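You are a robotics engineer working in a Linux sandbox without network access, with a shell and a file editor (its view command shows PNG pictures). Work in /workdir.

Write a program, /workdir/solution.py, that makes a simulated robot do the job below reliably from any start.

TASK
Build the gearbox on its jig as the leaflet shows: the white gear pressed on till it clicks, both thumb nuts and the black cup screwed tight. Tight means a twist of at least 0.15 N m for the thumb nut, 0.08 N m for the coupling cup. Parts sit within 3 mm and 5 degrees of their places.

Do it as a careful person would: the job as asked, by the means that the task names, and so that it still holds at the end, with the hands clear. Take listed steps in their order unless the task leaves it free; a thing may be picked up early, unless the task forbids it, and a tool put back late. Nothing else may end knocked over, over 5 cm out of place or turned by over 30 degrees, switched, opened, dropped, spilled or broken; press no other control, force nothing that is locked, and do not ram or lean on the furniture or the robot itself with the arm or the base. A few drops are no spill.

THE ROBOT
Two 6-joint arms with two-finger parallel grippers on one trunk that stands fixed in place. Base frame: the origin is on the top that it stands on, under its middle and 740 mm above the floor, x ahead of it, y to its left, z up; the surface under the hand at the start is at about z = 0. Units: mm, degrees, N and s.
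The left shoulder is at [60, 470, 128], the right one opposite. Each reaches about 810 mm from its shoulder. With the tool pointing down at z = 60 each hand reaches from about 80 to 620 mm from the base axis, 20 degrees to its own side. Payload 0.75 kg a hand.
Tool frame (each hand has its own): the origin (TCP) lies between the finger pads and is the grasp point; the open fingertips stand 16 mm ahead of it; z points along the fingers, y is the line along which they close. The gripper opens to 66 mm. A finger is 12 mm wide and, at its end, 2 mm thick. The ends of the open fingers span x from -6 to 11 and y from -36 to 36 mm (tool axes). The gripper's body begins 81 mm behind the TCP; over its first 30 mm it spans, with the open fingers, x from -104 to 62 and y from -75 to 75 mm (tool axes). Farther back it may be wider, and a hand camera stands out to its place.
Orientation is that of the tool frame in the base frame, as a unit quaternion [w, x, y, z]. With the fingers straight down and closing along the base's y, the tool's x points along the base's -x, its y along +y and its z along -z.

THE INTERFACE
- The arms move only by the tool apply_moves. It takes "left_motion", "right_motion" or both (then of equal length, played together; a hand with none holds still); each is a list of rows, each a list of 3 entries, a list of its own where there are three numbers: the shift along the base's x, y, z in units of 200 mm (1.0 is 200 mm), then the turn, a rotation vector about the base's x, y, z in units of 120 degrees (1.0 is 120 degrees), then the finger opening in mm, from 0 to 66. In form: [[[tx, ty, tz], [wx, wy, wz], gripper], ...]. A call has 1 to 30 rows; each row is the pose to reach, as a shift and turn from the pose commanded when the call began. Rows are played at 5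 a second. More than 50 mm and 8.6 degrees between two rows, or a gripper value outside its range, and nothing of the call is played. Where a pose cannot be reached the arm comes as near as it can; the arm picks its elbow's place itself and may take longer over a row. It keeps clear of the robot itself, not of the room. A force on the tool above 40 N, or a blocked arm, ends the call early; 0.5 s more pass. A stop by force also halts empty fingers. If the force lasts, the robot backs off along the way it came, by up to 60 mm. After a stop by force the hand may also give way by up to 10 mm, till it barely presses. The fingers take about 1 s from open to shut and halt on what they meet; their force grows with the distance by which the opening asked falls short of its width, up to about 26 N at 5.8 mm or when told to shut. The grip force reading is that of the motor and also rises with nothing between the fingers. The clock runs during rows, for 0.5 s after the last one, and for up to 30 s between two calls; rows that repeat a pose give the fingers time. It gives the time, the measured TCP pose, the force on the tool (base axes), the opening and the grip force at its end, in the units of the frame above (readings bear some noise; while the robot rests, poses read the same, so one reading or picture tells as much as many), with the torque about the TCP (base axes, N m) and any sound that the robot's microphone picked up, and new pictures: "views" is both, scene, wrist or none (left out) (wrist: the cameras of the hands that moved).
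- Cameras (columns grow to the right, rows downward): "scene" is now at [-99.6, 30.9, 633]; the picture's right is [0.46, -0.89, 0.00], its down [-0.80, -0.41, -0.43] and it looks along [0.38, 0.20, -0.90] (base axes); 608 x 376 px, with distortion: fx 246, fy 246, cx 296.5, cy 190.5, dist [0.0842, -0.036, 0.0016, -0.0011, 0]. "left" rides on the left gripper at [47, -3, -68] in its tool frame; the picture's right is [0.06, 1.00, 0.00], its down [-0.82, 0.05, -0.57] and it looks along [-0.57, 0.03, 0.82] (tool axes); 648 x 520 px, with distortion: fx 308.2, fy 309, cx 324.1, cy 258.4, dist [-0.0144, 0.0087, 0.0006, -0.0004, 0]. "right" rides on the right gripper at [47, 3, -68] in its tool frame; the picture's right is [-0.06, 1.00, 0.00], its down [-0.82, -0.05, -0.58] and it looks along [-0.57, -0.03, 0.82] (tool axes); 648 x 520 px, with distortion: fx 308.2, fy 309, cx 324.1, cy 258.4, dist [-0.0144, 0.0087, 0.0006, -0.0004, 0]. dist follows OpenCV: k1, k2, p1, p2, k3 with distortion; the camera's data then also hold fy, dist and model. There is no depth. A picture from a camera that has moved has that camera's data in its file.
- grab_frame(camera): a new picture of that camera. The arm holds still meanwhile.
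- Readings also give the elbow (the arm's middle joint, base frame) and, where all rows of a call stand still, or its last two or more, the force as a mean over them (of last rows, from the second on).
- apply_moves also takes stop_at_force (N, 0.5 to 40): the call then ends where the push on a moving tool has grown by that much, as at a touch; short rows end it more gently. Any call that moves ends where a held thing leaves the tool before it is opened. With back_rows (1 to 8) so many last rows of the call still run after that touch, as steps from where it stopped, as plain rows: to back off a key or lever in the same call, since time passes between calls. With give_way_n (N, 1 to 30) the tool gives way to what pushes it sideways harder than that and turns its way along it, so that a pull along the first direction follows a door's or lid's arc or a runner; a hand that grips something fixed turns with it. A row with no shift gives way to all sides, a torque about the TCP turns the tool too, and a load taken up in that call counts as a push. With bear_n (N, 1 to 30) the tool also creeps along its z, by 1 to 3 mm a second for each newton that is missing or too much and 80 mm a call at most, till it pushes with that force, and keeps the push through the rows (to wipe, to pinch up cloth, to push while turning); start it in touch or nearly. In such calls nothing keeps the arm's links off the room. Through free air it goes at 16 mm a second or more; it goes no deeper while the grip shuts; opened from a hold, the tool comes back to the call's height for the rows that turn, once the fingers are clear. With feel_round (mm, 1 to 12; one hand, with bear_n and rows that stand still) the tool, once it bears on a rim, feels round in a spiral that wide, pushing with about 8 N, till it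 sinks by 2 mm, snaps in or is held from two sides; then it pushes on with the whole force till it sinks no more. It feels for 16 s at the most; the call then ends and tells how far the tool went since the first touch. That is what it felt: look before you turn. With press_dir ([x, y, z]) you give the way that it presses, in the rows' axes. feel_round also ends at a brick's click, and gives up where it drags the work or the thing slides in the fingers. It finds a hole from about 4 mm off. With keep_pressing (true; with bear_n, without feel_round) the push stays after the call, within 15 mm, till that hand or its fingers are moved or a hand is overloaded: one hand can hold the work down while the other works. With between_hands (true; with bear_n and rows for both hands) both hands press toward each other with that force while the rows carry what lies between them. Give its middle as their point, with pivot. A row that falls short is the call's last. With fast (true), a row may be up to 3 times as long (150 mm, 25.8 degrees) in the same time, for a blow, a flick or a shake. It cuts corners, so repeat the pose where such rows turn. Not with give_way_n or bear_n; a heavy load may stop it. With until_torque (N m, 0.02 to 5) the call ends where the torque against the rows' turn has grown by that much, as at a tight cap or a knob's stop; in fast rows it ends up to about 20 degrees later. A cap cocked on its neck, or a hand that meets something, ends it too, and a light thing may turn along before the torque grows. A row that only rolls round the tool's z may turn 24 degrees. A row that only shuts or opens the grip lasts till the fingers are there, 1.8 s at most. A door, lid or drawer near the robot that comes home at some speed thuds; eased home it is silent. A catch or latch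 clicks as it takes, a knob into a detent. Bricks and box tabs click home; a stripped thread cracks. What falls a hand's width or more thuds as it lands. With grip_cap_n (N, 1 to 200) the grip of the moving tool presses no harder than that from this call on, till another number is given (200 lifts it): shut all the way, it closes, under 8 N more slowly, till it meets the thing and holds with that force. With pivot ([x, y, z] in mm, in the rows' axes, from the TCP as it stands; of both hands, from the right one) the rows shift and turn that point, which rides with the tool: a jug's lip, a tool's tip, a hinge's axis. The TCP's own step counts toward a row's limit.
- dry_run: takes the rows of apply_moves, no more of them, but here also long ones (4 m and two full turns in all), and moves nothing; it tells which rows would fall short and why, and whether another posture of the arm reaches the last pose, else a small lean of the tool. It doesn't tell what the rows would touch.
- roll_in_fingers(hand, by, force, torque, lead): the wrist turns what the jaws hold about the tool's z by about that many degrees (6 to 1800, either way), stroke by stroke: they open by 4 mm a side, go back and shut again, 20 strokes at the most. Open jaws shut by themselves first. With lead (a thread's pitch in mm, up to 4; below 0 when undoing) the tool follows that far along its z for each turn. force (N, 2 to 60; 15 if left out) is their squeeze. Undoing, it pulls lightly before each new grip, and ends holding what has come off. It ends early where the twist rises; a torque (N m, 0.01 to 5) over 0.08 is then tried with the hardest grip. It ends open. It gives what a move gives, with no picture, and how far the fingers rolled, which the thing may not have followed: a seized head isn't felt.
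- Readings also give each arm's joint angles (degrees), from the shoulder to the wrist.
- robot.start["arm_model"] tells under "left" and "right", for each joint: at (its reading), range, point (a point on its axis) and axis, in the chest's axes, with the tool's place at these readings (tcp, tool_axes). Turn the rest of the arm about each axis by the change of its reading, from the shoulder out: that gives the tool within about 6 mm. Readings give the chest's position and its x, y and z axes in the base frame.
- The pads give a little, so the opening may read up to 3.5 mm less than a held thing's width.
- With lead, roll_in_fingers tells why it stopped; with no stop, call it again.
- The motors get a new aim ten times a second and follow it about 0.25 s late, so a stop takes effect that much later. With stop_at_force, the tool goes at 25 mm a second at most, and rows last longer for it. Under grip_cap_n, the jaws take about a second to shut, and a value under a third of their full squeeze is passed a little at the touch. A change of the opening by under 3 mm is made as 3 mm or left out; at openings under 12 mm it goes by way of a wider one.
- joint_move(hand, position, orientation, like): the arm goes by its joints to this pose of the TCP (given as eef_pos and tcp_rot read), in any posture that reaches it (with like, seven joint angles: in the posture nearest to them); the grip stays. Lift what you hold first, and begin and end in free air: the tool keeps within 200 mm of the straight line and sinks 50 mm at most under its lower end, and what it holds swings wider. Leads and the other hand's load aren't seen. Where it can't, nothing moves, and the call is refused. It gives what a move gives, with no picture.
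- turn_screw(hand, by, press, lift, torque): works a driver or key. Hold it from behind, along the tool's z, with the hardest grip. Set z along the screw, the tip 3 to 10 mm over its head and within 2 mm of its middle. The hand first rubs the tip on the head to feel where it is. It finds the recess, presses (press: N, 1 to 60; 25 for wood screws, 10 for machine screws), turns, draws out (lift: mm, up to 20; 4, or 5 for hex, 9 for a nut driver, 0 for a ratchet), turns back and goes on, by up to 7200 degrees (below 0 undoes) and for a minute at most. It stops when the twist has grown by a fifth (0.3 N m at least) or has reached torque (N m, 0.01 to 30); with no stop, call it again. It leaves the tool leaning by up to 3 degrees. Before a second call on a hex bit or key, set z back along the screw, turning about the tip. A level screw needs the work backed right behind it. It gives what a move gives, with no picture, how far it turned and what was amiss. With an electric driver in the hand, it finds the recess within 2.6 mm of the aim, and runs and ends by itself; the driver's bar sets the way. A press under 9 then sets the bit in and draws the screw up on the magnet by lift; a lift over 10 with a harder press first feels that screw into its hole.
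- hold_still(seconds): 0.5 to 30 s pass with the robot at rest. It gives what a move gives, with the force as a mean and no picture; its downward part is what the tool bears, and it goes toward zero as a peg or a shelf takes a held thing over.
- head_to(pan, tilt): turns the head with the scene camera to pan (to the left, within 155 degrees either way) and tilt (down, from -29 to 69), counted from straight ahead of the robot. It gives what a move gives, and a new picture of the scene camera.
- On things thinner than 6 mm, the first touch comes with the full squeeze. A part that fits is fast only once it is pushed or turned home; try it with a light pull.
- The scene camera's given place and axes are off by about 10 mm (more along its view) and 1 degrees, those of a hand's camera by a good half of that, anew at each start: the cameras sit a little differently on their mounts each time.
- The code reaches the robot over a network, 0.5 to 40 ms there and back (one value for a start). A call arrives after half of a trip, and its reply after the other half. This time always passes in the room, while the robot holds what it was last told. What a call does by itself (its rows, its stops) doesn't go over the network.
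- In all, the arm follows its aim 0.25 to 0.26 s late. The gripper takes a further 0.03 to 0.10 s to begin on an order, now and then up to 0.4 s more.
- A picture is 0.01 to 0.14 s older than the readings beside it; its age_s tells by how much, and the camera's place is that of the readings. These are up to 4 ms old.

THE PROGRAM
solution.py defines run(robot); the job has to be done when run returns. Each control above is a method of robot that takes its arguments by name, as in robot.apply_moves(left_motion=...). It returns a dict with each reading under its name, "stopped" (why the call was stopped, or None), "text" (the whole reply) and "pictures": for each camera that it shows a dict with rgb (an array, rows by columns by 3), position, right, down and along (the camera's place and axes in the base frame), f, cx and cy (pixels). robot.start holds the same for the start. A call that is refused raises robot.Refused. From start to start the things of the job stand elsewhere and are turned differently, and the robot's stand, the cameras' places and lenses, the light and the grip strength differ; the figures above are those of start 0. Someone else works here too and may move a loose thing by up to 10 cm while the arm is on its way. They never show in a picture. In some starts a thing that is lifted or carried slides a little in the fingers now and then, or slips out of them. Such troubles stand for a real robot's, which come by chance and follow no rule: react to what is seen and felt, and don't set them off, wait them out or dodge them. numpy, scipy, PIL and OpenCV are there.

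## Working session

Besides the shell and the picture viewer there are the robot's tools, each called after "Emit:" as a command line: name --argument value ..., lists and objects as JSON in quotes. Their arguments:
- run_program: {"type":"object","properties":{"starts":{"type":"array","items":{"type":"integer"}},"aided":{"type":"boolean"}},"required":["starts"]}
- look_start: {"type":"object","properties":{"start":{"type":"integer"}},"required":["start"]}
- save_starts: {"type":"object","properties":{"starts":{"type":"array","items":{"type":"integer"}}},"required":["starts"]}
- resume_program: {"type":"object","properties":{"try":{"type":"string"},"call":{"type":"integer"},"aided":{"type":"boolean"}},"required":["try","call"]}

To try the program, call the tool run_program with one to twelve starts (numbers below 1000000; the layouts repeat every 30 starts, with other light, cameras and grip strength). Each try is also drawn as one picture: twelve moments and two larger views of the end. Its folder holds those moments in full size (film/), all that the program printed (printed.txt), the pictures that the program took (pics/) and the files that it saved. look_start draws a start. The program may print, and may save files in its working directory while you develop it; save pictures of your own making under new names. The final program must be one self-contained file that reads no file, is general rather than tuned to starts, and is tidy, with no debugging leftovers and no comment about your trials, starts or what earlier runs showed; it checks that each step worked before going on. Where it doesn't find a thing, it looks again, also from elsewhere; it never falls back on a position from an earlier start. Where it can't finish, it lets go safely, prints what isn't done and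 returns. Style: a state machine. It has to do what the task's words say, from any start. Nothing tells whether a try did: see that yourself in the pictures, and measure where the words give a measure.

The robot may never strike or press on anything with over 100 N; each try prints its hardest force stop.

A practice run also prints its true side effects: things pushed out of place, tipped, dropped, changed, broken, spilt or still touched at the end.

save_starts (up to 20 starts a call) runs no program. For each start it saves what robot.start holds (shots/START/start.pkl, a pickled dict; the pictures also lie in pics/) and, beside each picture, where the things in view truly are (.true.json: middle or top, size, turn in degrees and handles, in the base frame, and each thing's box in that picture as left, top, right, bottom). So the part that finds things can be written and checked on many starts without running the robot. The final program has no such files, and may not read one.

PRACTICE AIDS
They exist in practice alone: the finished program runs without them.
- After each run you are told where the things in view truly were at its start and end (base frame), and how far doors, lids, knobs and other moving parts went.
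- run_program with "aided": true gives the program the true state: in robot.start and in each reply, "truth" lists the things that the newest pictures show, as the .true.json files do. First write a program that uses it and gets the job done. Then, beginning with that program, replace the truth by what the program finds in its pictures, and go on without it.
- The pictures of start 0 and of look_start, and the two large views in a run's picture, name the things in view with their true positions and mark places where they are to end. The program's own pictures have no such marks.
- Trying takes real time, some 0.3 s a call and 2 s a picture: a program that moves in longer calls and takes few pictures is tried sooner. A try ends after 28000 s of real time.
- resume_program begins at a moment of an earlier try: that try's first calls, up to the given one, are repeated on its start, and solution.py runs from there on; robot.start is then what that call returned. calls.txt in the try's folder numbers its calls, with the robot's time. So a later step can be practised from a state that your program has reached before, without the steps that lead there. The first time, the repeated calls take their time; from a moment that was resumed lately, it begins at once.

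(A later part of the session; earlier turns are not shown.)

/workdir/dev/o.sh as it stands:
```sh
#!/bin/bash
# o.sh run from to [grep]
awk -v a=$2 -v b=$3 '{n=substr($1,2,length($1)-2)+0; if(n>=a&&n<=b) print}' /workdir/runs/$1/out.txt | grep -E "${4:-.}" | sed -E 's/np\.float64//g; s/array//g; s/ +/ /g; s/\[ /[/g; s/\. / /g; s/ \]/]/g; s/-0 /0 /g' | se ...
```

Emit:
run_program --starts '[0,2,7,9,23,5,8,10,13,14,21,24]' --aided true

```text
start 0: the program ran to its end; ended at 1358 s after 625 calls; force stops 0; side effects: none; picture: runs/029_start0/film.png
truly, at the start (base frame, mm): sealed bearing middle [465.0, 271.0, 4.0], turned 163.0 degrees; sealed bearing middle [279.0, 496.0, 4.0], turned -120.0 degrees; sealed bearing middle [282.0, 46.0, 4.0], turned -81.0 degrees; sealed bearing middle [384.0, 72.0, 4.0], turned -101.0 degrees; input shaft middle [410.0, 445.0, 43.0], turned -90.0 degrees; geared output shaft middle [194.0, 297.0, 29.0], turned -163.0 degrees; bearing bridge middle [172.0, -83.0, 6.0], turned -98.0 degrees; gear spacer middle [248.0, 147.0, 4.0], turned 73.0 degrees; thumb nut middle [200.0, 369.0, 7.0], turned 26.0 degrees; thumb nut middle [337.0, 355.0, 7.0], turned 131.0 degrees; drive gear middle [217.0, 80.0, 5.0], turned -170.0 degrees; coupling cup middle [239.0, -55.0, 14.0], turned -79.0 degrees; yellow-ringed slick tyre middle [425.0, -306.0, 24.0], turned -90.0 degrees; car leaflet middle [626.0, -470.0, 133.0], turned -90.0 degrees; engine cowl middle [335.0, -310.0, 18.0], turned -90.0 degrees; red-ringed slick tyre middle [425.0, -230.0, 24.0], turned -90.0 degrees
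truly, at the end (base frame, mm): sealed bearing middle [335.0, 242.0, 58.0], turned -95.0 degrees; sealed bearing middle [335.0, 242.0, 20.0], turned -169.0 degrees; sealed bearing middle [335.0, 205.0, 20.0], turned -69.0 degrees; sealed bearing middle [335.0, 205.0, 58.0], turned -102.0 degrees; geared output shaft middle [335.0, 205.0, 42.0], turned -162.0 degrees; bearing bridge middle [335.0, 221.0, 52.0], turned -90.0 degrees; thumb nut middle [335.0, 160.0, 61.0], turned 122.0 degrees; thumb nut middle [335.0, 282.0, 60.0], turned 71.0 degrees; drive gear middle [335.0, 242.0, 75.0], turned -146.0 degrees; coupling cup middle [335.0, 242.0, 94.0], turned -79.0 degrees; engine cowl middle [335.0, -310.0, 18.0], turned -90.0 degrees; yellow-ringed slick tyre middle [425.0, -306.0, 24.0], turned -90.0 degrees; shim tin middle [125.0, 677.0, 9.0], turned -82.0 degrees; car leaflet middle [626.0, -470.0, 133.0], turned -90.0 degrees; spares box right back ear middle [241.0, 757.0, 2.0], turned to 0.0 degrees (shut 90.0, open 0.0); spares box right lid wing middle [332.0, 767.0, 2.0], turned to 0.0 degrees (shut 90.0, open 0.0)
truly, parts that move: spares box right lid wing turns from 90 (shut) to 0 (open) degrees: 0 at the start, 0 to 0 on the way, 0 at the end; spares box right back ear turns from 90 (shut) to 0 (open) degrees: 0 at the start, 0 to 0 on the way, 0 at the end; spares box right side turns from 90 (shut) to 0 (open) degrees: 0 at the start, 0 to 0 on the way, 0 at the end
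second thumb nut: stopped in row 6 (left hand): the held thing left the tool; the commanded pose is now the measured one
The gearbox is built.

start 2: the program ran to its end; ended at 1512 s after 693 calls; force stops 1, the hardest at 43 N; side effects: none; picture: runs/029_start2/film.png
truly, at the start (base frame, mm): sealed bearing middle [342.0, 295.0, 4.0], turned 127.0 degrees; sealed bearing middle [244.0, 134.0, 4.0], turned -89.0 degrees; sealed bearing middle [416.0, 200.0, 4.0], turned -146.0 degrees; sealed bearing middle [140.0, 335.0, 4.0], turned 132.0 degrees; input shaft middle [410.0, 345.0, 43.0], turned -90.0 degrees; geared output shaft middle [395.0, 35.0, 26.0], turned 112.0 degrees; bearing bridge middle [288.0, -193.0, 6.0], turned -31.0 degrees; gear spacer middle [418.0, 107.0, 4.0], turned 96.0 degrees; thumb nut middle [208.0, 73.0, 7.0], turned 100.0 degrees; thumb nut middle [488.0, 8.0, 7.0], turned 143.0 degrees; drive gear middle [347.0, -51.0, 5.0], turned 160.0 degrees; coupling cup middle [236.0, 177.0, 14.0], turned 173.0 degrees; left side pod middle [321.0, -325.0, 12.0], turned -90.0 degrees; red-ringed slick tyre middle [425.0, -330.0, 24.0], turned -90.0 degrees; gearbox leaflet middle [619.0, 120.0, 133.0], turned -90.0 degrees; front aerofoil middle [239.0, -365.0, 8.0], turned -90.0 degrees
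truly, at the end (base frame, mm): sealed bearing middle [335.0, 104.0, 58.0], turned 97.0 degrees; sealed bearing middle [335.0, 142.0, 20.0], turned -93.0 degrees; sealed bearing middle [335.0, 142.0, 58.0], turned -153.0 degrees; sealed bearing middle [335.0, 105.0, 20.0], turned 143.0 degrees; geared output shaft middle [335.0, 105.0, 42.0], turned 80.0 degrees; bearing bridge middle [335.0, 121.0, 52.0], turned -90.0 degrees; thumb nut middle [335.0, 182.0, 60.0], turned 100.0 degrees; thumb nut middle [335.0, 60.0, 61.0], turned -179.0 degrees; drive gear middle [335.0, 142.0, 75.0], turned 151.0 degrees; coupling cup middle [335.0, 142.0, 94.0], turned 159.0 degrees; engine cowl middle [335.0, -410.0, 18.0], turned -90.0 degrees; yellow-ringed slick tyre middle [425.0, -406.0, 24.0], turned -90.0 degrees; spares box right back ear middle [241.0, 657.0, 2.0], turned to 0.0 degrees (shut 90.0, open 0.0); spares box right lid wing middle [332.0, 667.0, 2.0], turned to 0.0 degrees (shut 90.0, open 0.0); left side pod middle [321.0, -325.0, 12.0], turned -90.0 degrees; front aerofoil middle [239.0, -365.0, 8.0], turned -90.0 degrees
truly, parts that move: spares box right back ear turns from 90 (shut) to 0 (open) degrees: 0 at the start, 0 to 0 on the way, 0 at the end; spares box right lid wing turns from 90 (shut) to 0 (open) degrees: 0 at the start, 0 to 0 on the way, 0 at the end; spares box right side turns from 90 (shut) to 0 (open) degrees: 0 at the start, 0 to 0 on the way, 0 at the end
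first thumb nut: stopped in row 3 (left hand): the force on the tool passed its limit at 43 N (the readings are from after the stop); the commanded pose is now the measured one
The gearbox is built.

start 7: the program ran to its end; ended at 1262 s after 591 calls; force stops 0; side effects: none; picture: runs/029_start7/film.png
truly, at the start (base frame, mm): sealed bearing middle [294.0, 56.0, 4.0], turned -85.0 degrees; sealed bearing middle [460.0, 374.0, 4.0], turned -90.0 degrees; sealed bearing middle [230.0, 185.0, 4.0], turned -29.0 degrees; sealed bearing middle [336.0, 362.0, 4.0], turned -110.0 degrees; input shaft middle [410.0, 445.0, 43.0], turned -90.0 degrees; geared output shaft middle [119.0, 358.0, 29.0], turned 88.0 degrees; bearing bridge middle [396.0, -111.0, 6.0], turned 126.0 degrees; gear spacer middle [285.0, 256.0, 4.0], turned -8.0 degrees; thumb nut middle [420.0, 264.0, 7.0], turned 91.0 degrees; thumb nut middle [184.0, 286.0, 7.0], turned 55.0 degrees; drive gear middle [384.0, 61.0, 5.0], turned 0.0 degrees; coupling cup middle [429.0, 22.0, 14.0], turned 90.0 degrees; yellow-ringed slick tyre middle [425.0, -306.0, 24.0], turned -90.0 degrees; car leaflet middle [626.0, -470.0, 133.0], turned -90.0 degrees; engine cowl middle [335.0, -310.0, 18.0], turned -90.0 degrees; red-ringed slick tyre middle [425.0, -230.0, 24.0], turned -90.0 degrees
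truly, at the end (base frame, mm): sealed bearing middle [335.0, 242.0, 20.0], turned -81.0 degrees; sealed bearing middle [335.0, 242.0, 58.0], turned 39.0 degrees; sealed bearing middle [335.0, 205.0, 20.0], turned -24.0 degrees; sealed bearing middle [335.0, 205.0, 58.0], turned -171.0 degrees; geared output shaft middle [335.0, 205.0, 42.0], turned 153.0 degrees; bearing bridge middle [335.0, 221.0, 52.0], turned -90.0 degrees; thumb nut middle [335.0, 282.0, 60.0], turned 28.0 degrees; thumb nut middle [335.0, 160.0, 60.0], turned 38.0 degrees; drive gear middle [335.0, 242.0, 75.0], turned -10.0 degrees; coupling cup middle [335.0, 242.0, 94.0], turned 67.0 degrees; engine cowl middle [335.0, -310.0, 18.0], turned -90.0 degrees; yellow-ringed slick tyre middle [425.0, -306.0, 24.0], turned -90.0 degrees; shim tin middle [125.0, 677.0, 9.0], turned -82.0 degrees; car leaflet middle [626.0, -470.0, 133.0], turned -90.0 degrees; spares box right back ear middle [241.0, 757.0, 2.0], turned to 0.0 degrees (shut 90.0, open 0.0); front aerofoil middle [239.0, -265.0, 8.0], turned -90.0 degrees
truly, parts that move: spares box right lid wing turns from 90 (shut) to 0 (open) degrees: 0 at the start, 0 to 0 on the way, 0 at the end; spares box right back ear turns from 90 (shut) to 0 (open) degrees: 0 at the start, 0 to 0 on the way, 0 at the end; spares box right side turns from 90 (shut) to 0 (open) degrees: 0 at the start, 0 to 0 on the way, 0 at the end
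The gearbox is built.

start 9: the program ran to its end; ended at 833 s after 359 calls; force stops 0; side effects: none; picture: runs/029_start9/film.png
truly, at the start (base frame, mm): sealed bearing middle [256.0, 160.0, 4.0], turned -155.0 degrees; sealed bearing middle [232.0, 225.0, 4.0], turned -109.0 degrees; sealed bearing middle [309.0, 382.0, 4.0], turned 167.0 degrees; sealed bearing middle [411.0, 67.0, 4.0], turned 46.0 degrees; input shaft middle [410.0, 395.0, 43.0], turned -90.0 degrees; geared output shaft middle [449.0, 239.0, 29.0], turned 82.0 degrees; bearing bridge middle [184.0, -175.0, 6.0], turned -88.0 degrees; gear spacer middle [181.0, 204.0, 4.0], turned -166.0 degrees; thumb nut middle [326.0, -123.0, 7.0], turned 154.0 degrees; thumb nut middle [162.0, 128.0, 7.0], turned -135.0 degrees; drive gear middle [431.0, -89.0, 5.0], turned 74.0 degrees; coupling cup middle [297.0, -193.0, 14.0], turned 73.0 degrees; left side pod middle [321.0, -275.0, 12.0], turned -90.0 degrees; red-ringed slick tyre middle [425.0, -280.0, 24.0], turned -90.0 degrees; gearbox leaflet middle [619.0, 170.0, 133.0], turned -90.0 degrees; front aerofoil middle [239.0, -315.0, 8.0], turned -90.0 degrees
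truly, at the end (base frame, mm): sealed bearing middle [335.0, 154.0, 20.0], turned -147.0 degrees; sealed bearing middle [321.0, 196.0, 24.0], turned -81.0 degrees; sealed bearing middle [309.0, 382.0, 4.0], turned 167.0 degrees; sealed bearing middle [411.0, 67.0, 4.0], turned 46.0 degrees; input shaft middle [235.0, 192.0, 38.0], turned -40.0 degrees; geared output shaft middle [334.0, 154.0, 42.0], turned 71.0 degrees; bearing bridge middle [184.0, -175.0, 6.0], turned -88.0 degrees; gear spacer middle [181.0, 204.0, 4.0], turned -166.0 degrees; thumb nut middle [326.0, -123.0, 7.0], turned 154.0 degrees; thumb nut middle [162.0, 128.0, 7.0], turned -135.0 degrees; drive gear middle [431.0, -89.0, 5.0], turned 74.0 degrees; coupling cup middle [297.0, -193.0, 14.0], turned 73.0 degrees; engine cowl middle [336.0, -360.0, 18.0], turned -90.0 degrees; yellow-ringed slick tyre middle [425.0, -356.0, 24.0], turned -90.0 degrees; spares box right back ear middle [241.0, 707.0, 2.0], turned to 0.0 degrees (shut 90.0, open 0.0); spares box right lid wing middle [332.0, 717.0, 2.0], turned to 0.0 degrees (shut 90.0, open 0.0)
truly, parts that move: spares box right lid wing turns from 90 (shut) to 0 (open) degrees: 0 at the start, 0 to 0 on the way, 0 at the end; spares box right back ear turns from 90 (shut) to 0 (open) degrees: 0 at the start, 0 to 0 on the way, 0 at the end; spares box right side turns from 90 (shut) to 0 (open) degrees: 0 at the start, 0 to 0 on the way, 0 at the end; spares box lid turns from 90 (shut) to 0 (open) degrees: 0 at the start, 0 to 0 on the way, 0 at the end
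input shaft: the part isn't at its seat
input shaft: the shaft has swung in the fingers
input shaft: the shaft has swung in the fingers
input shaft: the shaft has swung in the fingers
input shaft: the part doesn't go down
input shaft: the part doesn't go down
input shaft: the shaft has swung in the fingers
input shaft: the shaft has swung in the fingers
input shaft: the shaft has swung in the fingers
input shaft: 3.1 mm high, 4.4 mm aside, 2 degrees askew
Not done: input shaft, bridge, first thumb nut, second thumb nut, upper output bearing, upper input bearing, spacer, white gear, black cup

start 23: the program ran to its end; ended at 684 s after 311 calls; force stops 1, the hardest at 40 N; side effects: none; picture: runs/029_start23/film.png
truly, at the start (base frame, mm): sealed bearing middle [446.0, 98.0, 4.0], turned 91.0 degrees; sealed bearing middle [306.0, 471.0, 4.0], turned -13.0 degrees; sealed bearing middle [318.0, 424.0, 4.0], turned 6.0 degrees; sealed bearing middle [412.0, 181.0, 4.0], turned -100.0 degrees; input shaft middle [410.0, 495.0, 43.0], turned -90.0 degrees; geared output shaft middle [327.0, 583.0, 29.0], turned 146.0 degrees; bearing bridge middle [185.0, 107.0, 6.0], turned -126.0 degrees; gear spacer middle [449.0, 246.0, 4.0], turned -157.0 degrees; thumb nut middle [407.0, 253.0, 7.0], turned -98.0 degrees; thumb nut middle [407.0, 33.0, 7.0], turned 109.0 degrees; drive gear middle [217.0, 274.0, 5.0], turned -17.0 degrees; coupling cup middle [378.0, 133.0, 14.0], turned -24.0 degrees; car leaflet middle [626.0, -420.0, 133.0], turned -90.0 degrees; yellow-ringed slick tyre middle [425.0, -256.0, 24.0], turned -90.0 degrees; engine cowl middle [335.0, -260.0, 18.0], turned -90.0 degrees; gearbox leaflet middle [611.0, 301.0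, 133.0], turned -92.0 degrees
truly, at the end (base frame, mm): sealed bearing middle [446.0, 98.0, 4.0], turned 91.0 degrees; sealed bearing middle [306.0, 471.0, 4.0], turned -13.0 degrees; sealed bearing middle [335.0, 293.0, 23.0], turned -18.0 degrees; input shaft middle [313.0, 121.0, 38.0], turned -132.0 degrees; geared output shaft middle [337.0, 257.0, 44.0], turned 46.0 degrees; bearing bridge middle [185.0, 107.0, 6.0], turned -126.0 degrees; thumb nut middle [407.0, 253.0, 7.0], turned -98.0 degrees; thumb nut middle [407.0, 33.0, 7.0], turned 109.0 degrees; drive gear middle [217.0, 274.0, 5.0], turned -17.0 degrees; coupling cup middle [378.0, 133.0, 14.0], turned -24.0 degrees; engine cowl middle [335.0, -260.0, 18.0], turned -90.0 degrees; yellow-ringed slick tyre middle [425.0, -256.0, 24.0], turned -90.0 degrees; car leaflet middle [626.0, -420.0, 133.0], turned -90.0 degrees; shim tin middle [125.0, 727.0, 9.0], turned -82.0 degrees; front aerofoil middle [239.0, -215.0, 8.0], turned -90.0 degrees; spares box right back ear middle [241.0, 807.0, 2.0], turned to 0.0 degrees (shut 90.0, open 0.0)
truly, parts that move: spares box right lid wing turns from 90 (shut) to 0 (open) degrees: 0 at the start, 0 to 0 on the way, 0 at the end; spares box right back ear turns from 90 (shut) to 0 (open) degrees: 0 at the start, 0 to 0 on the way, 0 at the end; spares box right side turns from 90 (shut) to 0 (open) degrees: 0 at the start, 0 to 0 on the way, 0 at the end; spares box lid turns from 90 (shut) to 0 (open) degrees: 0 at the start, 0 to 0 on the way, 0 at the end
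input shaft: the shaft has swung in the fingers
input shaft: the shaft has swung in the fingers
input shaft: stopped in row 8 (left hand): the force on the tool passed its limit at 40 N (the readings are from after the stop); the commanded pose is now the measured one
input shaft: the shaft has swung in the fingers
input shaft: the part doesn't go down
input shaft: the part doesn't go down
input shaft: the shaft has swung in the fingers
input shaft: the shaft has swung in the fingers
Not done: input shaft, bridge, first thumb nut, second thumb nut, upper output bearing, upper input bearing, spacer, white gear, black cup

start 5: the program ran to its end; ended at 1305 s after 602 calls; force stops 0; side effects: none; picture: runs/029_start5/film.png
truly, at the start (base frame, mm): sealed bearing middle [426.0, 210.0, 4.0], turned 134.0 degrees; sealed bearing middle [158.0, 325.0, 4.0], turned -57.0 degrees; sealed bearing middle [238.0, 66.0, 4.0], turned -15.0 degrees; sealed bearing middle [241.0, 332.0, 4.0], turned 179.0 degrees; input shaft middle [410.0, 445.0, 43.0], turned -90.0 degrees; geared output shaft middle [454.0, 324.0, 26.0], turned -177.0 degrees; bearing bridge middle [364.0, 61.0, 6.0], turned 165.0 degrees; gear spacer middle [353.0, 349.0, 4.0], turned -49.0 degrees; thumb nut middle [201.0, 213.0, 7.0], turned -168.0 degrees; thumb nut middle [139.0, 265.0, 7.0], turned -23.0 degrees; drive gear middle [133.0, 81.0, 5.0], turned 144.0 degrees; coupling cup middle [256.0, 23.0, 14.0], turned 97.0 degrees; yellow-ringed slick tyre middle [425.0, -306.0, 24.0], turned -90.0 degrees; car leaflet middle [626.0, -470.0, 133.0], turned -90.0 degrees; engine cowl middle [335.0, -310.0, 18.0], turned -90.0 degrees; red-ringed slick tyre middle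 [425.0, -230.0, 24.0], turned -90.0 degrees
truly, at the end (base frame, mm): sealed bearing middle [335.0, 205.0, 58.0], turned 101.0 degrees; sealed bearing middle [335.0, 242.0, 20.0], turned -63.0 degrees; sealed bearing middle [335.0, 205.0, 20.0], turned -11.0 degrees; sealed bearing middle [335.0, 242.0, 58.0], turned 174.0 degrees; geared output shaft middle [335.0, 205.0, 42.0], turned -44.0 degrees; bearing bridge middle [335.0, 221.0, 52.0], turned -90.0 degrees; thumb nut middle [335.0, 282.0, 60.0], turned 175.0 degrees; thumb nut middle [335.0, 160.0, 60.0], turned -38.0 degrees; drive gear middle [335.0, 242.0, 75.0], turned 150.0 degrees; coupling cup middle [335.0, 242.0, 94.0], turned 106.0 degrees; engine cowl middle [335.0, -310.0, 18.0], turned -90.0 degrees; yellow-ringed slick tyre middle [425.0, -306.0, 24.0], turned -90.0 degrees; shim tin middle [125.0, 677.0, 9.0], turned -82.0 degrees; spares box right back ear middle [241.0, 757.0, 2.0], turned to 0.0 degrees (shut 90.0, open 0.0); front aerofoil middle [239.0, -265.0, 8.0], turned -90.0 degrees; spares box right lid wing middle [332.0, 767.0, 2.0], turned to 0.0 degrees (shut 90.0, open 0.0)
truly, parts that move: spares box right lid wing turns from 90 (shut) to 0 (open) degrees: 0 at the start, 0 to 0 on the way, 0 at the end; spares box right back ear turns from 90 (shut) to 0 (open) degrees: 0 at the start, 0 to 0 on the way, 0 at the end; spares box right side turns from 90 (shut) to 0 (open) degrees: 0 at the start, 0 to 0 on the way, 0 at the end
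The gearbox is built.

start 8: the program ran to its end; ended at 1833 s after 843 calls; force stops 2, the hardest at 40 N; side effects: none; picture: runs/029_start8/film.png
truly, at the start (base frame, mm): sealed bearing middle [461.0, 497.0, 4.0], turned -35.0 degrees; sealed bearing middle [295.0, 376.0, 4.0], turned -166.0 degrees; sealed bearing middle [395.0, 81.0, 4.0], turned -27.0 degrees; sealed bearing middle [382.0, 527.0, 4.0], turned -28.0 degrees; input shaft middle [410.0, 445.0, 43.0], turned -90.0 degrees; geared output shaft middle [475.0, 517.0, 29.0], turned 173.0 degrees; bearing bridge middle [461.0, 160.0, 6.0], turned 85.0 degrees; gear spacer middle [257.0, 143.0, 4.0], turned -50.0 degrees; thumb nut middle [209.0, 113.0, 7.0], turned -164.0 degrees; thumb nut middle [288.0, -105.0, 7.0], turned -83.0 degrees; drive gear middle [291.0, 15.0, 5.0], turned -176.0 degrees; coupling cup middle [174.0, 214.0, 14.0], turned 12.0 degrees; yellow-ringed slick tyre middle [425.0, -306.0, 24.0], turned -90.0 degrees; car leaflet middle [626.0, -470.0, 133.0], turned -90.0 degrees; engine cowl middle [335.0, -310.0, 18.0], turned -90.0 degrees; red-ringed slick tyre middle [425.0, -230.0, 24.0], turned -90.0 degrees
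truly, at the end (base frame, mm): sealed bearing middle [335.0, 242.0, 58.0], turned -89.0 degrees; sealed bearing middle [335.0, 205.0, 58.0], turned 165.0 degrees; sealed bearing middle [335.0, 242.0, 20.0], turned -38.0 degrees; sealed bearing middle [335.0, 205.0, 20.0], turned -81.0 degrees; geared output shaft middle [335.0, 205.0, 42.0], turned 17.0 degrees; bearing bridge middle [335.0, 221.0, 52.0], turned -90.0 degrees; thumb nut middle [335.0, 282.0, 61.0], turned -175.0 degrees; thumb nut middle [335.0, 160.0, 61.0], turned 114.0 degrees; drive gear middle [335.0, 242.0, 75.0], turned 169.0 degrees; coupling cup middle [335.0, 242.0, 94.0], turned -8.0 degrees; engine cowl middle [335.0, -310.0, 18.0], turned -90.0 degrees; yellow-ringed slick tyre middle [425.0, -306.0, 24.0], turned -90.0 degrees; shim tin middle [125.0, 677.0, 9.0], turned -82.0 degrees; car leaflet middle [626.0, -470.0, 133.0], turned -90.0 degrees; spares box right back ear middle [241.0, 757.0, 2.0], turned to 0.0 degrees (shut 90.0, open 0.0); front aerofoil middle [239.0, -265.0, 8.0], turned -90.0 degrees
truly, parts that move: spares box right lid wing turns from 90 (shut) to 0 (open) degrees: 0 at the start, 0 to 0 on the way, 0 at the end; spares box right back ear turns from 90 (shut) to 0 (open) degrees: 0 at the start, 0 to 0 on the way, 0 at the end; spares box right side turns from 90 (shut) to 0 (open) degrees: 0 at the start, 0 to 0 on the way, 0 at the end
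output shaft: the part isn't where it was
bridge: the part isn't where it was
black cup: stopped in row 6 (left hand): the held thing left the tool; the commanded pose is now the measured one
black cup: stopped in row 5 (left hand): the force on the tool passed its limit at 40 N (the readings are from after the stop); the commanded pose is now the measured one
black cup: stopped in row 5 (left hand): the force on the tool passed its limit at 40 N (the readings are from after the stop); the commanded pose is now the measured one
The gearbox is built.

start 10: the program ran to its end; ended at 1301 s after 611 calls; force stops 0; side effects: none; picture: runs/029_start10/film.png
truly, at the start (base frame, mm): sealed bearing middle [225.0, 324.0, 4.0], turned -97.0 degrees; sealed bearing middle [325.0, 503.0, 4.0], turned 40.0 degrees; sealed bearing middle [410.0, 97.0, 4.0], turned 96.0 degrees; sealed bearing middle [334.0, 398.0, 4.0], turned 176.0 degrees; input shaft middle [410.0, 445.0, 43.0], turned -90.0 degrees; geared output shaft middle [393.0, 205.0, 29.0], turned -29.0 degrees; bearing bridge middle [309.0, -41.0, 6.0], turned 65.0 degrees; gear spacer middle [386.0, -32.0, 4.0], turned 37.0 degrees; thumb nut middle [183.0, 221.0, 7.0], turned 91.0 degrees; thumb nut middle [412.0, 17.0, 7.0], turned -72.0 degrees; drive gear middle [219.0, 152.0, 5.0], turned -173.0 degrees; coupling cup middle [304.0, 350.0, 14.0], turned 178.0 degrees; yellow-ringed slick tyre middle [425.0, -306.0, 24.0], turned -90.0 degrees; car leaflet middle [626.0, -470.0, 133.0], turned -90.0 degrees; engine cowl middle [335.0, -310.0, 18.0], turned -90.0 degrees; red-ringed slick tyre middle [425.0, -230.0, 24.0], turned -90.0 degrees
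truly, at the end (base frame, mm): sealed bearing middle [335.0, 205.0, 58.0], turned -100.0 degrees; sealed bearing middle [335.0, 205.0, 20.0], turned -16.0 degrees; sealed bearing middle [335.0, 242.0, 20.0], turned 91.0 degrees; sealed bearing middle [335.0, 242.0, 58.0], turned 127.0 degrees; geared output shaft middle [335.0, 205.0, 42.0], turned -89.0 degrees; bearing bridge middle [335.0, 221.0, 52.0], turned -90.0 degrees; thumb nut middle [335.0, 282.0, 60.0], turned 56.0 degrees; thumb nut middle [335.0, 160.0, 60.0], turned -46.0 degrees; drive gear middle [335.0, 242.0, 75.0], turned -167.0 degrees; coupling cup middle [335.0, 242.0, 94.0], turned 139.0 degrees; engine cowl middle [335.0, -310.0, 18.0], turned -90.0 degrees; yellow-ringed slick tyre middle [425.0, -306.0, 24.0], turned -90.0 degrees; car leaflet middle [626.0, -470.0, 133.0], turned -90.0 degrees; shim tin middle [125.0, 677.0, 9.0], turned -82.0 degrees; spares box right back ear middle [241.0, 757.0, 2.0], turned to 0.0 degrees (shut 90.0, open 0.0); spares box right lid wing middle [332.0, 767.0, 2.0], turned to 0.0 degrees (shut 90.0, open 0.0)
truly, parts that move: spares box right lid wing turns from 90 (shut) to 0 (open) degrees: 0 at the start, 0 to 0 on the way, 0 at the end; spares box right back ear turns from 90 (shut) to 0 (open) degrees: 0 at the start, 0 to 0 on the way, 0 at the end; spares box right side turns from 90 (shut) to 0 (open) degrees: 0 at the start, 0 to 0 on the way, 0 at the end
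The gearbox is built.

start 13: the program ran to its end; ended at 1534 s after 715 calls; force stops 0; side effects: none; picture: runs/029_start13/film.png
truly, at the start (base frame, mm): sealed bearing middle [270.0, 51.0, 4.0], turned 39.0 degrees; sealed bearing middle [221.0, 204.0, 4.0], turned 38.0 degrees; sealed bearing middle [417.0, -40.0, 4.0], turned -117.0 degrees; sealed bearing middle [421.0, 161.0, 4.0], turned 136.0 degrees; input shaft middle [410.0, 345.0, 43.0], turned -90.0 degrees; geared output shaft middle [170.0, 349.0, 29.0], turned -100.0 degrees; bearing bridge middle [402.0, -213.0, 6.0], turned 17.0 degrees; gear spacer middle [342.0, -92.0, 4.0], turned 71.0 degrees; thumb nut middle [120.0, 125.0, 7.0], turned 101.0 degrees; thumb nut middle [143.0, 35.0, 7.0], turned 24.0 degrees; drive gear middle [147.0, -54.0, 5.0], turned -24.0 degrees; coupling cup middle [111.0, -155.0, 14.0], turned -92.0 degrees; left side pod middle [321.0, -325.0, 12.0], turned -90.0 degrees; red-ringed slick tyre middle [425.0, -330.0, 24.0], turned -90.0 degrees; gearbox leaflet middle [620.0, 137.0, 133.0], turned -90.0 degrees; front aerofoil middle [239.0, -365.0, 8.0], turned -90.0 degrees
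truly, at the end (base frame, mm): sealed bearing middle [335.0, 105.0, 58.0], turned -20.0 degrees; sealed bearing middle [335.0, 105.0, 20.0], turned 38.0 degrees; sealed bearing middle [335.0, 142.0, 58.0], turned -81.0 degrees; sealed bearing middle [335.0, 142.0, 20.0], turned 143.0 degrees; geared output shaft middle [335.0, 104.0, 42.0], turned -132.0 degrees; bearing bridge middle [335.0, 121.0, 52.0], turned -90.0 degrees; thumb nut middle [335.0, 60.0, 60.0], turned 81.0 degrees; thumb nut middle [335.0, 182.0, 60.0], turned -11.0 degrees; drive gear middle [335.0, 142.0, 75.0], turned -8.0 degrees; coupling cup middle [335.0, 142.0, 94.0], turned -92.0 degrees; engine cowl middle [335.0, -410.0, 18.0], turned -90.0 degrees; yellow-ringed slick tyre middle [425.0, -406.0, 24.0], turned -90.0 degrees; front aerofoil middle [239.0, -365.0, 8.0], turned -90.0 degrees; left side pod middle [321.0, -325.0, 12.0], turned -90.0 degrees; spares box right back ear middle [241.0, 657.0, 2.0], turned to 0.0 degrees (shut 90.0, open 0.0); spares box right lid wing middle [332.0, 667.0, 2.0], turned to 0.0 degrees (shut 90.0, open 0.0)
truly, parts that move: spares box right back ear turns from 90 (shut) to 0 (open) degrees: 0 at the start, 0 to 0 on the way, 0 at the end; spares box right lid wing turns from 90 (shut) to 0 (open) degrees: 0 at the start, 0 to 0 on the way, 0 at the end; spares box right side turns from 90 (shut) to 0 (open) degrees: 0 at the start, 0 to 0 on the way, 0 at the end; spares box lid turns from 90 (shut) to 0 (open) degrees: 0 at the start, 0 to 0 on the way, 0 at the end
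The gearbox is built.

start 14: the program ran to its end; ended at 1353 s after 632 calls; force stops 0; side effects: none; picture: runs/029_start14/film.png
truly, at the start (base frame, mm): sealed bearing middle [461.0, 210.0, 4.0], turned -131.0 degrees; sealed bearing middle [474.0, 285.0, 4.0], turned -90.0 degrees; sealed bearing middle [327.0, 578.0, 4.0], turned -62.0 degrees; sealed bearing middle [448.0, 361.0, 4.0], turned -34.0 degrees; input shaft middle [410.0, 495.0, 43.0], turned -90.0 degrees; geared output shaft middle [244.0, 468.0, 29.0], turned -138.0 degrees; bearing bridge middle [326.0, 121.0, 6.0], turned 11.0 degrees; gear spacer middle [176.0, 215.0, 4.0], turned 129.0 degrees; thumb nut middle [299.0, -74.0, 7.0], turned 93.0 degrees; thumb nut middle [364.0, 2.0, 7.0], turned 161.0 degrees; drive gear middle [327.0, 424.0, 5.0], turned 137.0 degrees; coupling cup middle [314.0, 49.0, 14.0], turned -44.0 degrees; car leaflet middle [626.0, -420.0, 133.0], turned -90.0 degrees; yellow-ringed slick tyre middle [425.0, -256.0, 24.0], turned -90.0 degrees; engine cowl middle [335.0, -260.0, 18.0], turned -90.0 degrees; red-ringed slick tyre middle [425.0, -180.0, 24.0], turned -90.0 degrees
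truly, at the end (base frame, mm): sealed bearing middle [335.0, 255.0, 58.0], turned -163.0 degrees; sealed bearing middle [335.0, 292.0, 58.0], turned 34.0 degrees; sealed bearing middle [335.0, 255.0, 20.0], turned -143.0 degrees; sealed bearing middle [335.0, 292.0, 20.0], turned 3.0 degrees; geared output shaft middle [335.0, 255.0, 42.0], turned 139.0 degrees; bearing bridge middle [335.0, 271.0, 52.0], turned -90.0 degrees; thumb nut middle [335.0, 210.0, 60.0], turned 59.0 degrees; thumb nut middle [335.0, 332.0, 60.0], turned 127.0 degrees; drive gear middle [335.0, 292.0, 75.0], turned 104.0 degrees; coupling cup middle [335.0, 292.0, 94.0], turned -35.0 degrees; engine cowl middle [335.0, -260.0, 18.0], turned -90.0 degrees; yellow-ringed slick tyre middle [425.0, -256.0, 24.0], turned -90.0 degrees; car leaflet middle [626.0, -420.0, 133.0], turned -90.0 degrees; shim tin middle [125.0, 727.0, 9.0], turned -82.0 degrees; spares box right back ear middle [241.0, 807.0, 2.0], turned to 0.0 degrees (shut 90.0, open 0.0); front aerofoil middle [239.0, -215.0, 8.0], turned -90.0 degrees
truly, parts that move: spares box right lid wing turns from 90 (shut) to 0 (open) degrees: 0 at the start, 0 to 0 on the way, 0 at the end; spares box right back ear turns from 90 (shut) to 0 (open) degrees: 0 at the start, 0 to 0 on the way, 0 at the end; spares box right side turns from 90 (shut) to 0 (open) degrees: 0 at the start, 0 to 0 on the way, 0 at the end
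upper output bearing: the part isn't where it was
black cup: stopped in row 11 (right hand): the held thing left the tool; the commanded pose is now the measured one
The gearbox is built.

start 21: the program ran to its end; ended at 1474 s after 696 calls; force stops 0; side effects: none; picture: runs/029_start21/film.png
truly, at the start (base frame, mm): sealed bearing middle [173.0, 102.0, 4.0], turned -69.0 degrees; sealed bearing middle [301.0, 311.0, 4.0], turned 172.0 degrees; sealed bearing middle [281.0, 372.0, 4.0], turned 24.0 degrees; sealed bearing middle [291.0, 32.0, 4.0], turned 145.0 degrees; input shaft middle [410.0, 395.0, 43.0], turned -90.0 degrees; geared output shaft middle [72.0, 333.0, 29.0], turned -147.0 degrees; bearing bridge middle [445.0, 3.0, 6.0], turned 56.0 degrees; gear spacer middle [250.0, -156.0, 4.0], turned 72.0 degrees; thumb nut middle [433.0, 183.0, 7.0], turned -85.0 degrees; thumb nut middle [211.0, 187.0, 7.0], turned -51.0 degrees; drive gear middle [271.0, -48.0, 5.0], turned 167.0 degrees; coupling cup middle [233.0, 293.0, 14.0], turned -173.0 degrees; left side pod middle [321.0, -275.0, 12.0], turned -90.0 degrees; red-ringed slick tyre middle [425.0, -280.0, 24.0], turned -90.0 degrees; gearbox leaflet middle [619.0, 155.0, 133.0], turned -89.0 degrees; front aerofoil middle [239.0, -315.0, 8.0], turned -90.0 degrees
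truly, at the end (base frame, mm): sealed bearing middle [335.0, 192.0, 20.0], turned -65.0 degrees; sealed bearing middle [335.0, 192.0, 58.0], turned 161.0 degrees; sealed bearing middle [335.0, 155.0, 58.0], turned -5.0 degrees; sealed bearing middle [335.0, 155.0, 20.0], turned 155.0 degrees; geared output shaft middle [335.0, 155.0, 42.0], turned -116.0 degrees; bearing bridge middle [335.0, 171.0, 52.0], turned -90.0 degrees; thumb nut middle [335.0, 110.0, 60.0], turned -15.0 degrees; thumb nut middle [335.0, 232.0, 60.0], turned -80.0 degrees; drive gear middle [335.0, 192.0, 75.0], turned 157.0 degrees; coupling cup middle [335.0, 192.0, 94.0], turned -177.0 degrees; engine cowl middle [336.0, -360.0, 18.0], turned -90.0 degrees; yellow-ringed slick tyre middle [425.0, -356.0, 24.0], turned -90.0 degrees; spares box right back ear middle [241.0, 707.0, 2.0], turned to 0.0 degrees (shut 90.0, open 0.0); spares box right lid wing middle [332.0, 717.0, 2.0], turned to 0.0 degrees (shut 90.0, open 0.0); red-ringed slick tyre middle [425.0, -280.0, 24.0], turned -90.0 degrees; shim tin middle [125.0, 627.0, 9.0], turned -82.0 degrees
truly, parts that move: spares box right lid wing turns from 90 (shut) to 0 (open) degrees: 0 at the start, 0 to 0 on the way, 0 at the end; spares box right back ear turns from 90 (shut) to 0 (open) degrees: 0 at the start, 0 to 0 on the way, 0 at the end; spares box right side turns from 90 (shut) to 0 (open) degrees: 0 at the start, 0 to 0 on the way, 0 at the end; spares box lid turns from 90 (shut) to 0 (open) degrees: 0 at the start, 0 to 0 on the way, 0 at the end
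bridge: stopped in row 7 (left hand): the held thing left the tool; the commanded pose is now the measured one
The gearbox is built.

start 24: the program ran to its end; ended at 1598 s after 738 calls; force stops 0; side effects: none; picture: runs/029_start24/film.png
truly, at the start (base frame, mm): sealed bearing middle [239.0, 351.0, 4.0], turned 169.0 degrees; sealed bearing middle [218.0, 272.0, 4.0], turned 151.0 degrees; sealed bearing middle [337.0, 433.0, 4.0], turned 94.0 degrees; sealed bearing middle [117.0, 139.0, 4.0], turned 158.0 degrees; input shaft middle [360.0, 345.0, 43.0], turned -90.0 degrees; geared output shaft middle [167.0, 70.0, 29.0], turned 14.0 degrees; bearing bridge middle [374.0, -183.0, 6.0], turned 82.0 degrees; gear spacer middle [297.0, -79.0, 4.0], turned -49.0 degrees; thumb nut middle [380.0, 136.0, 7.0], turned 176.0 degrees; thumb nut middle [203.0, 197.0, 7.0], turned -143.0 degrees; drive gear middle [175.0, -205.0, 5.0], turned -135.0 degrees; coupling cup middle [243.0, -119.0, 14.0], turned 126.0 degrees; yellow-ringed slick tyre middle [375.0, -406.0, 24.0], turned -90.0 degrees; red-ringed slick tyre middle [375.0, -330.0, 24.0], turned -90.0 degrees; car leaflet middle [576.0, -570.0, 133.0], turned -90.0 degrees; engine cowl middle [285.0, -410.0, 18.0], turned -90.0 degrees
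truly, at the end (base frame, mm): sealed bearing middle [285.0, 105.0, 58.0], turned 139.0 degrees; sealed bearing middle [285.0, 142.0, 20.0], turned 158.0 degrees; sealed bearing middle [285.0, 105.0, 20.0], turned 35.0 degrees; sealed bearing middle [285.0, 142.0, 58.0], turned 174.0 degrees; geared output shaft middle [285.0, 105.0, 42.0], turned 52.0 degrees; bearing bridge middle [285.0, 121.0, 52.0], turned -90.0 degrees; thumb nut middle [285.0, 60.0, 60.0], turned 133.0 degrees; thumb nut middle [285.0, 182.0, 60.0], turned -172.0 degrees; drive gear middle [285.0, 142.0, 75.0], turned -111.0 degrees; coupling cup middle [285.0, 142.0, 94.0], turned 113.0 degrees; yellow-ringed slick tyre middle [375.0, -406.0, 24.0], turned -90.0 degrees; engine cowl middle [285.0, -410.0, 18.0], turned -90.0 degrees; red-ringed slick tyre middle [375.0, -330.0, 24.0], turned -90.0 degrees; spares box right lid wing middle [282.0, 667.0, 2.0], turned to 0.0 degrees (shut 90.0, open 0.0); left side pod middle [271.0, -325.0, 12.0], turned -90.0 degrees; spares box right back ear middle [191.0, 657.0, 2.0], turned to 0.0 degrees (shut 90.0, open 0.0)
truly, parts that move: spares box right lid wing turns from 90 (shut) to 0 (open) degrees: 0 at the start, 0 to 0 on the way, 0 at the end; spares box right back ear turns from 90 (shut) to 0 (open) degrees: 0 at the start, 0 to 0 on the way, 0 at the end; spares box lid turns from 90 (shut) to 0 (open) degrees: 0 at the start, 0 to 0 on the way, 0 at the end; spares box lid flap turns from 90 (shut) to 0 (open) degrees: 0 at the start, 0 to 0 on the way, 0 at the end
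input shaft: the shaft has swung in the fingers
black cup: stopped in row 7 (left hand): the held thing left the tool; the commanded pose is now the measured one
The gearbox is built.
```

```bash
cd /workdir; for s in 9 23; do echo == $s; dev/o.sh 029_start$s 0 2000 | awk '/pick input shaft/{f=1} f' | grep -vE " jig | have " | head -42 | cut -c1-140; done
```

```text
== 9
[133] ## pick input shaft 299.5
[133] plan left [-13 357 -70 -15 0 0 0.] 25 [404 388 38.] 0 0.95 | err [0.6 -0.1 -5] tilt 0 [5.0 81.0] 
[135] close [[0.1 0.3 0.3 0.2 0.4 0] 0.8] [404 388 38.] 0 1.0 | err [0.7 0.1 -4.6] tilt 0 [5.0 81.0] 
[141] grasp [-0.72 0.28 -0.53]
[144] held 8.6 [-10.2 1.6 -0.7 -1 -5.9] 0.76 [411 387 59.] 5 1.0 | err [7 -1 -4.2] tilt 0 [25.0 101.0] 
[144] ## fit input shaft 319.9
[147] held 8.6 [18.8 -0.8 0.3 0 23.2] 0.57 [324 189 68.] 24 1.0 | err [0.1 -2.4 -5.9] tilt 6 [35.0 113.0] 
[147] ## fit input shaft 327.1
[150] held 8.6 [-19.7 -0.3 -1.1 0.8 -24.4] 0.64 [326 182 73.] 24 1.0 | err [0.7 -7.7 -0.6] tilt 17 [35.0 114.0] 
[150] ## fit input shaft 333.1
[153] held 8.6 [0.1 1 -0.3 0.6 -0.2] 0.5 [325 184 72.] 0 1.0 | err [1.3 -6.9 -3.8] tilt 6 [37.0 115.0] 
[158] over 12.5 [0.09 -1.06 14.2]
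[159] dip [-0.4 -0.68 12.91] [-4 4.2 0.4]
[160] scr [-0.07 0.57 8.29] [0.2 -0.8 1]
[161] held 8.6 [-1.4 0.4 -0.4 0.2 -1.2] 0.47 [326 186 60.] 1 1.0 | err [0.8 -7.2 -3.4] tilt 7 [24.0 102.0] 
[162] scr [-3.39 3.93 7.14] [-5.1 5.9 1.1]
[163] held 8.6 [0.1 1.1 -0.1 0.5 -0] 0.5 [324 189 58.] 1 1.0 | err [0.8 -6.4 -3.5] tilt 7 [23.0 101.0] 
[164] scr [-5.26 6.2 6.97] [-1.6 2.7 1.2]
[165] held 8.6 [2.8 -0.1 1.3 0 8.1] 0.46 [321 189 57.] 9 1.0 | err [0.4 -9 -5.3] tilt 8 [23.0 101.0] 
[166] scr [-8.03 8.24 3.12] [-0.6 1.3 3.1]
[167] held 8.6 [-10.2 1.7 -2 2.7 -7.8] 0.48 [320 188 54.] 6 1.0 | err [1.1 -12.3 -3.5] tilt 9 [19.0 97.0] 
[169] ## check input shaft 376.2
[173] check [-0.42 2.92 5.83] 0.59 0.31 [326 189 57.] 1 1.0 | err [-163.3 -14.8 48.7] tilt 97 [-7.0 24.0] 
[173] ## search input shaft 382.4
[182] ## pick input shaft 403.4
[182] plan left [-34 505 -107 55 39 -28 0.] 25 [489 203 8.] 96 0.59 | err [0.1 -0.2 0.1] tilt 97 [-7.0 24.0] 
[184] close [[6.5 8.7 0  0  0  0.7] 0.56] [496 212 8.] 96 1.0 | err [6.8 8.4 0.1] tilt 97 [-7.0 24.0] 
[191] grasp [-0.24 -0.43 0.49]
[194] held 8.6 [0.6 -1.5 0.2 13.1 0.3] 0.7 [496 212 22.] 96 1.0 | err [4.7 5.2 -0.2] tilt 97 [6.0 39.0] 
[194] ## fit input shaft 454.6
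[198] held 8.6 [3.4 1.5 3.7 -6 7.6] 0.66 [326 186 69.] 8 1.0 | err [-1.3 -0.4 -6.9] tilt 1 [38.0 115.0] 
[202] over 12.5 [0.15 0.26 14.9]
[203] dip [0.42 0.6 14.77] [-1 0.1 0.8]
[204] scr [-0.6 0.66 11.45] [-5.3 2.9 -0.1]
[205] held 8.6 [-0.9 -0.1 -4.4 5.3 -7.9] 0.57 [323 187 65.] 8 1.0 | err [-1.2 0.4 -5.2] tilt 8 [30.0 109.0] 
[205] SETBACK the shaft has swung in the fingers
[205] ## recover input shaft 480.8
[206] ## fit input shaft 483.4
[211] held 8.6 [6.7 0.4 1.7 4.3 4.4] 0.79 [328 187 73.] 4 1.0 | err [6.1 -0.2 -1.5] tilt 0 [36.0 112.0] 
[212] over 12.5 [-0.02 -0.13 14.79]
[213] dip [-0.55 0.61 11.87] [-1.5 4.9 1.7]
[214] scr [5 1.28 9.62] [1.6 -1.3 3.5]
== 23
[141] ## pick input shaft 316.7
[141] plan left [4 344 -66 0 0 0 0.] 25 [400 496 43.] 0 0.95 | err [-0.5 -0.1 -0.1] tilt 0 [5.0 81.0] 
[143] close [[-0.8 0.6 -0.1 -0.1 0  0] 0.86] [400 497 43.] 0 1.0 | err [-1.3 0.5 -0.3] tilt 0 [5.0 81.0] 
[153] grasp [0.59 0.64 -0.04]
[156] held 6.5 [-24.2 -2.5 -5.3 -0.1 -28] 0.47 [406 495 63.] 27 1.0 | err [4.7 -1.5 19.8] tilt 1 [5.0 81.0] 
[156] ## fit input shaft 345.5
[161] held 6.7 [23.7 0.1 -2.5 0.4 29.3] 0.55 [327 298 70.] 29 1.0 | err [-0.5 -6.3 14.7] tilt 29 [16.0 94.0] 
[161] ## fit input shaft 357.1
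[166] held 6.7 [7.9 -0.7 -1.9 -7.9 11.9] 0.57 [325 293 64.] 12 1.0 | err [0 0.9 13.3] tilt 3 [13.0 90.0] 
[166] ## fit input shaft 367.3
[171] held 6.7 [-17.2 1 11.8 -6.5 -17.9] 0.66 [334 295 69.] 18 1.0 | err [-6.2 1.8 7.1] tilt 35 [25.0 100.0] 
[171] ## fit input shaft 379.6
[174] held 6.7 [-2.9 -0.3 1.5 -4.3 -6.6] 0.61 [326 294 70.] 7 1.0 | err [-4.5 3 7.6] tilt 17 [22.0 101.0] 
[179] over 12.5 [2.22 2.85 14.33]
[180] dip [2.58 3.23 12.36] [-4.4 7.5 16.8]
[181] scr [-5.39 0.26 8.3] [1.9 0.6 2.1]
[182] held 6.7 [-31.7 0.4 1.4 -1.4 -34.3] 0.74 [329 288 60.] 33 1.0 | err [-4.1 3.2 4.5] tilt 31 [16.0 93.0] 
[182] SETBACK the shaft has swung in the fingers
[182] ## recover input shaft 404.9
[183] ## fit input shaft 407.4
[187] held 6.7 [-0.8 0.2 0.1 0.5 -0.3] 0.77 [326 293 68.] 0 1.0 | err [0.8 1.3 6.4] tilt 1 [24.0 100.0] 
[192] over 12.5 [-0.3 0.99 9.15]
[193] dip [-0.71 2.59 6.35] [-5.4 5.2 5.1]
[194] scr [-0.85 3.67 6.43] [1.8 -0.7 3.8]
[195] held 6.7 [1.6 0 0.6 0.9 0.8] 0.76 [326 297 58.] 2 1.0 | err [-0.6 3.8 6.6] tilt 0 [13.0 89.0] 
[196] scr [-1.65 8.96 7.03] [3.9 -1.7 4]
[197] held 6.7 [-8.6 1.4 -2.5 5 -7.5] 0.74 [326 296 57.] 5 1.0 | err [0.6 0.8 6.5] tilt 4 [13.0 90.0] 
[198] scr [-0.88 3.08 6.66] [3.9 -2 3.5]
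[199] held 6.7 [-10.2 0.2 -4.7 4.4 -9.1] 0.78 [325 293 58.] 13 1.0 | err [0.1 -2.9 5.7] tilt 6 [13.0 91.0] 
[199] SETBACK the shaft has swung in the fingers
[199] ## recover input shaft 441.3
[200] ## fit input shaft 443.1
[205] held 6.7 [6.9 1.1 3.5 5.5 5.3] 0.78 [326 296 71.] 6 1.0 | err [3 0.1 5] tilt 7 [26.0 105.0] 
[209] !! ['stopped in row 8 left hand: the force on the tool passed its limit at 40 N the readings are from after the stop; the commanded po
[209] SETBACK stopped in row 8 left hand: the force on the tool passed its limit at 40 N the readings are from after the stop; the commanded
[209] ## recover input shaft 461.4
[210] ## fit input shaft 463.1
[213] held 6.7 [-6.2 -1.7 -2.2 8.2 -4.9] 0.78 [325 290 69.] 4 1.0 | err [0.5 -4.8 5.5] tilt 5 [24.0 101.0] 
[218] over 12.5 [0.89 0.36 16.46]
[219] dip [1.28 0.74 15.72] [-2 1.1 16.3]
[220] scr [-0.78 2.56 13.99] [-0.2 0.5 1.7]
[221] held 6.7 [-1.4 -0.7 -0.1 5.8 -0.8] 0.85 [325 294 64.] 1 1.0 | err [0.7 -8 3.5] tilt 13 [21.0 100.0] 
```

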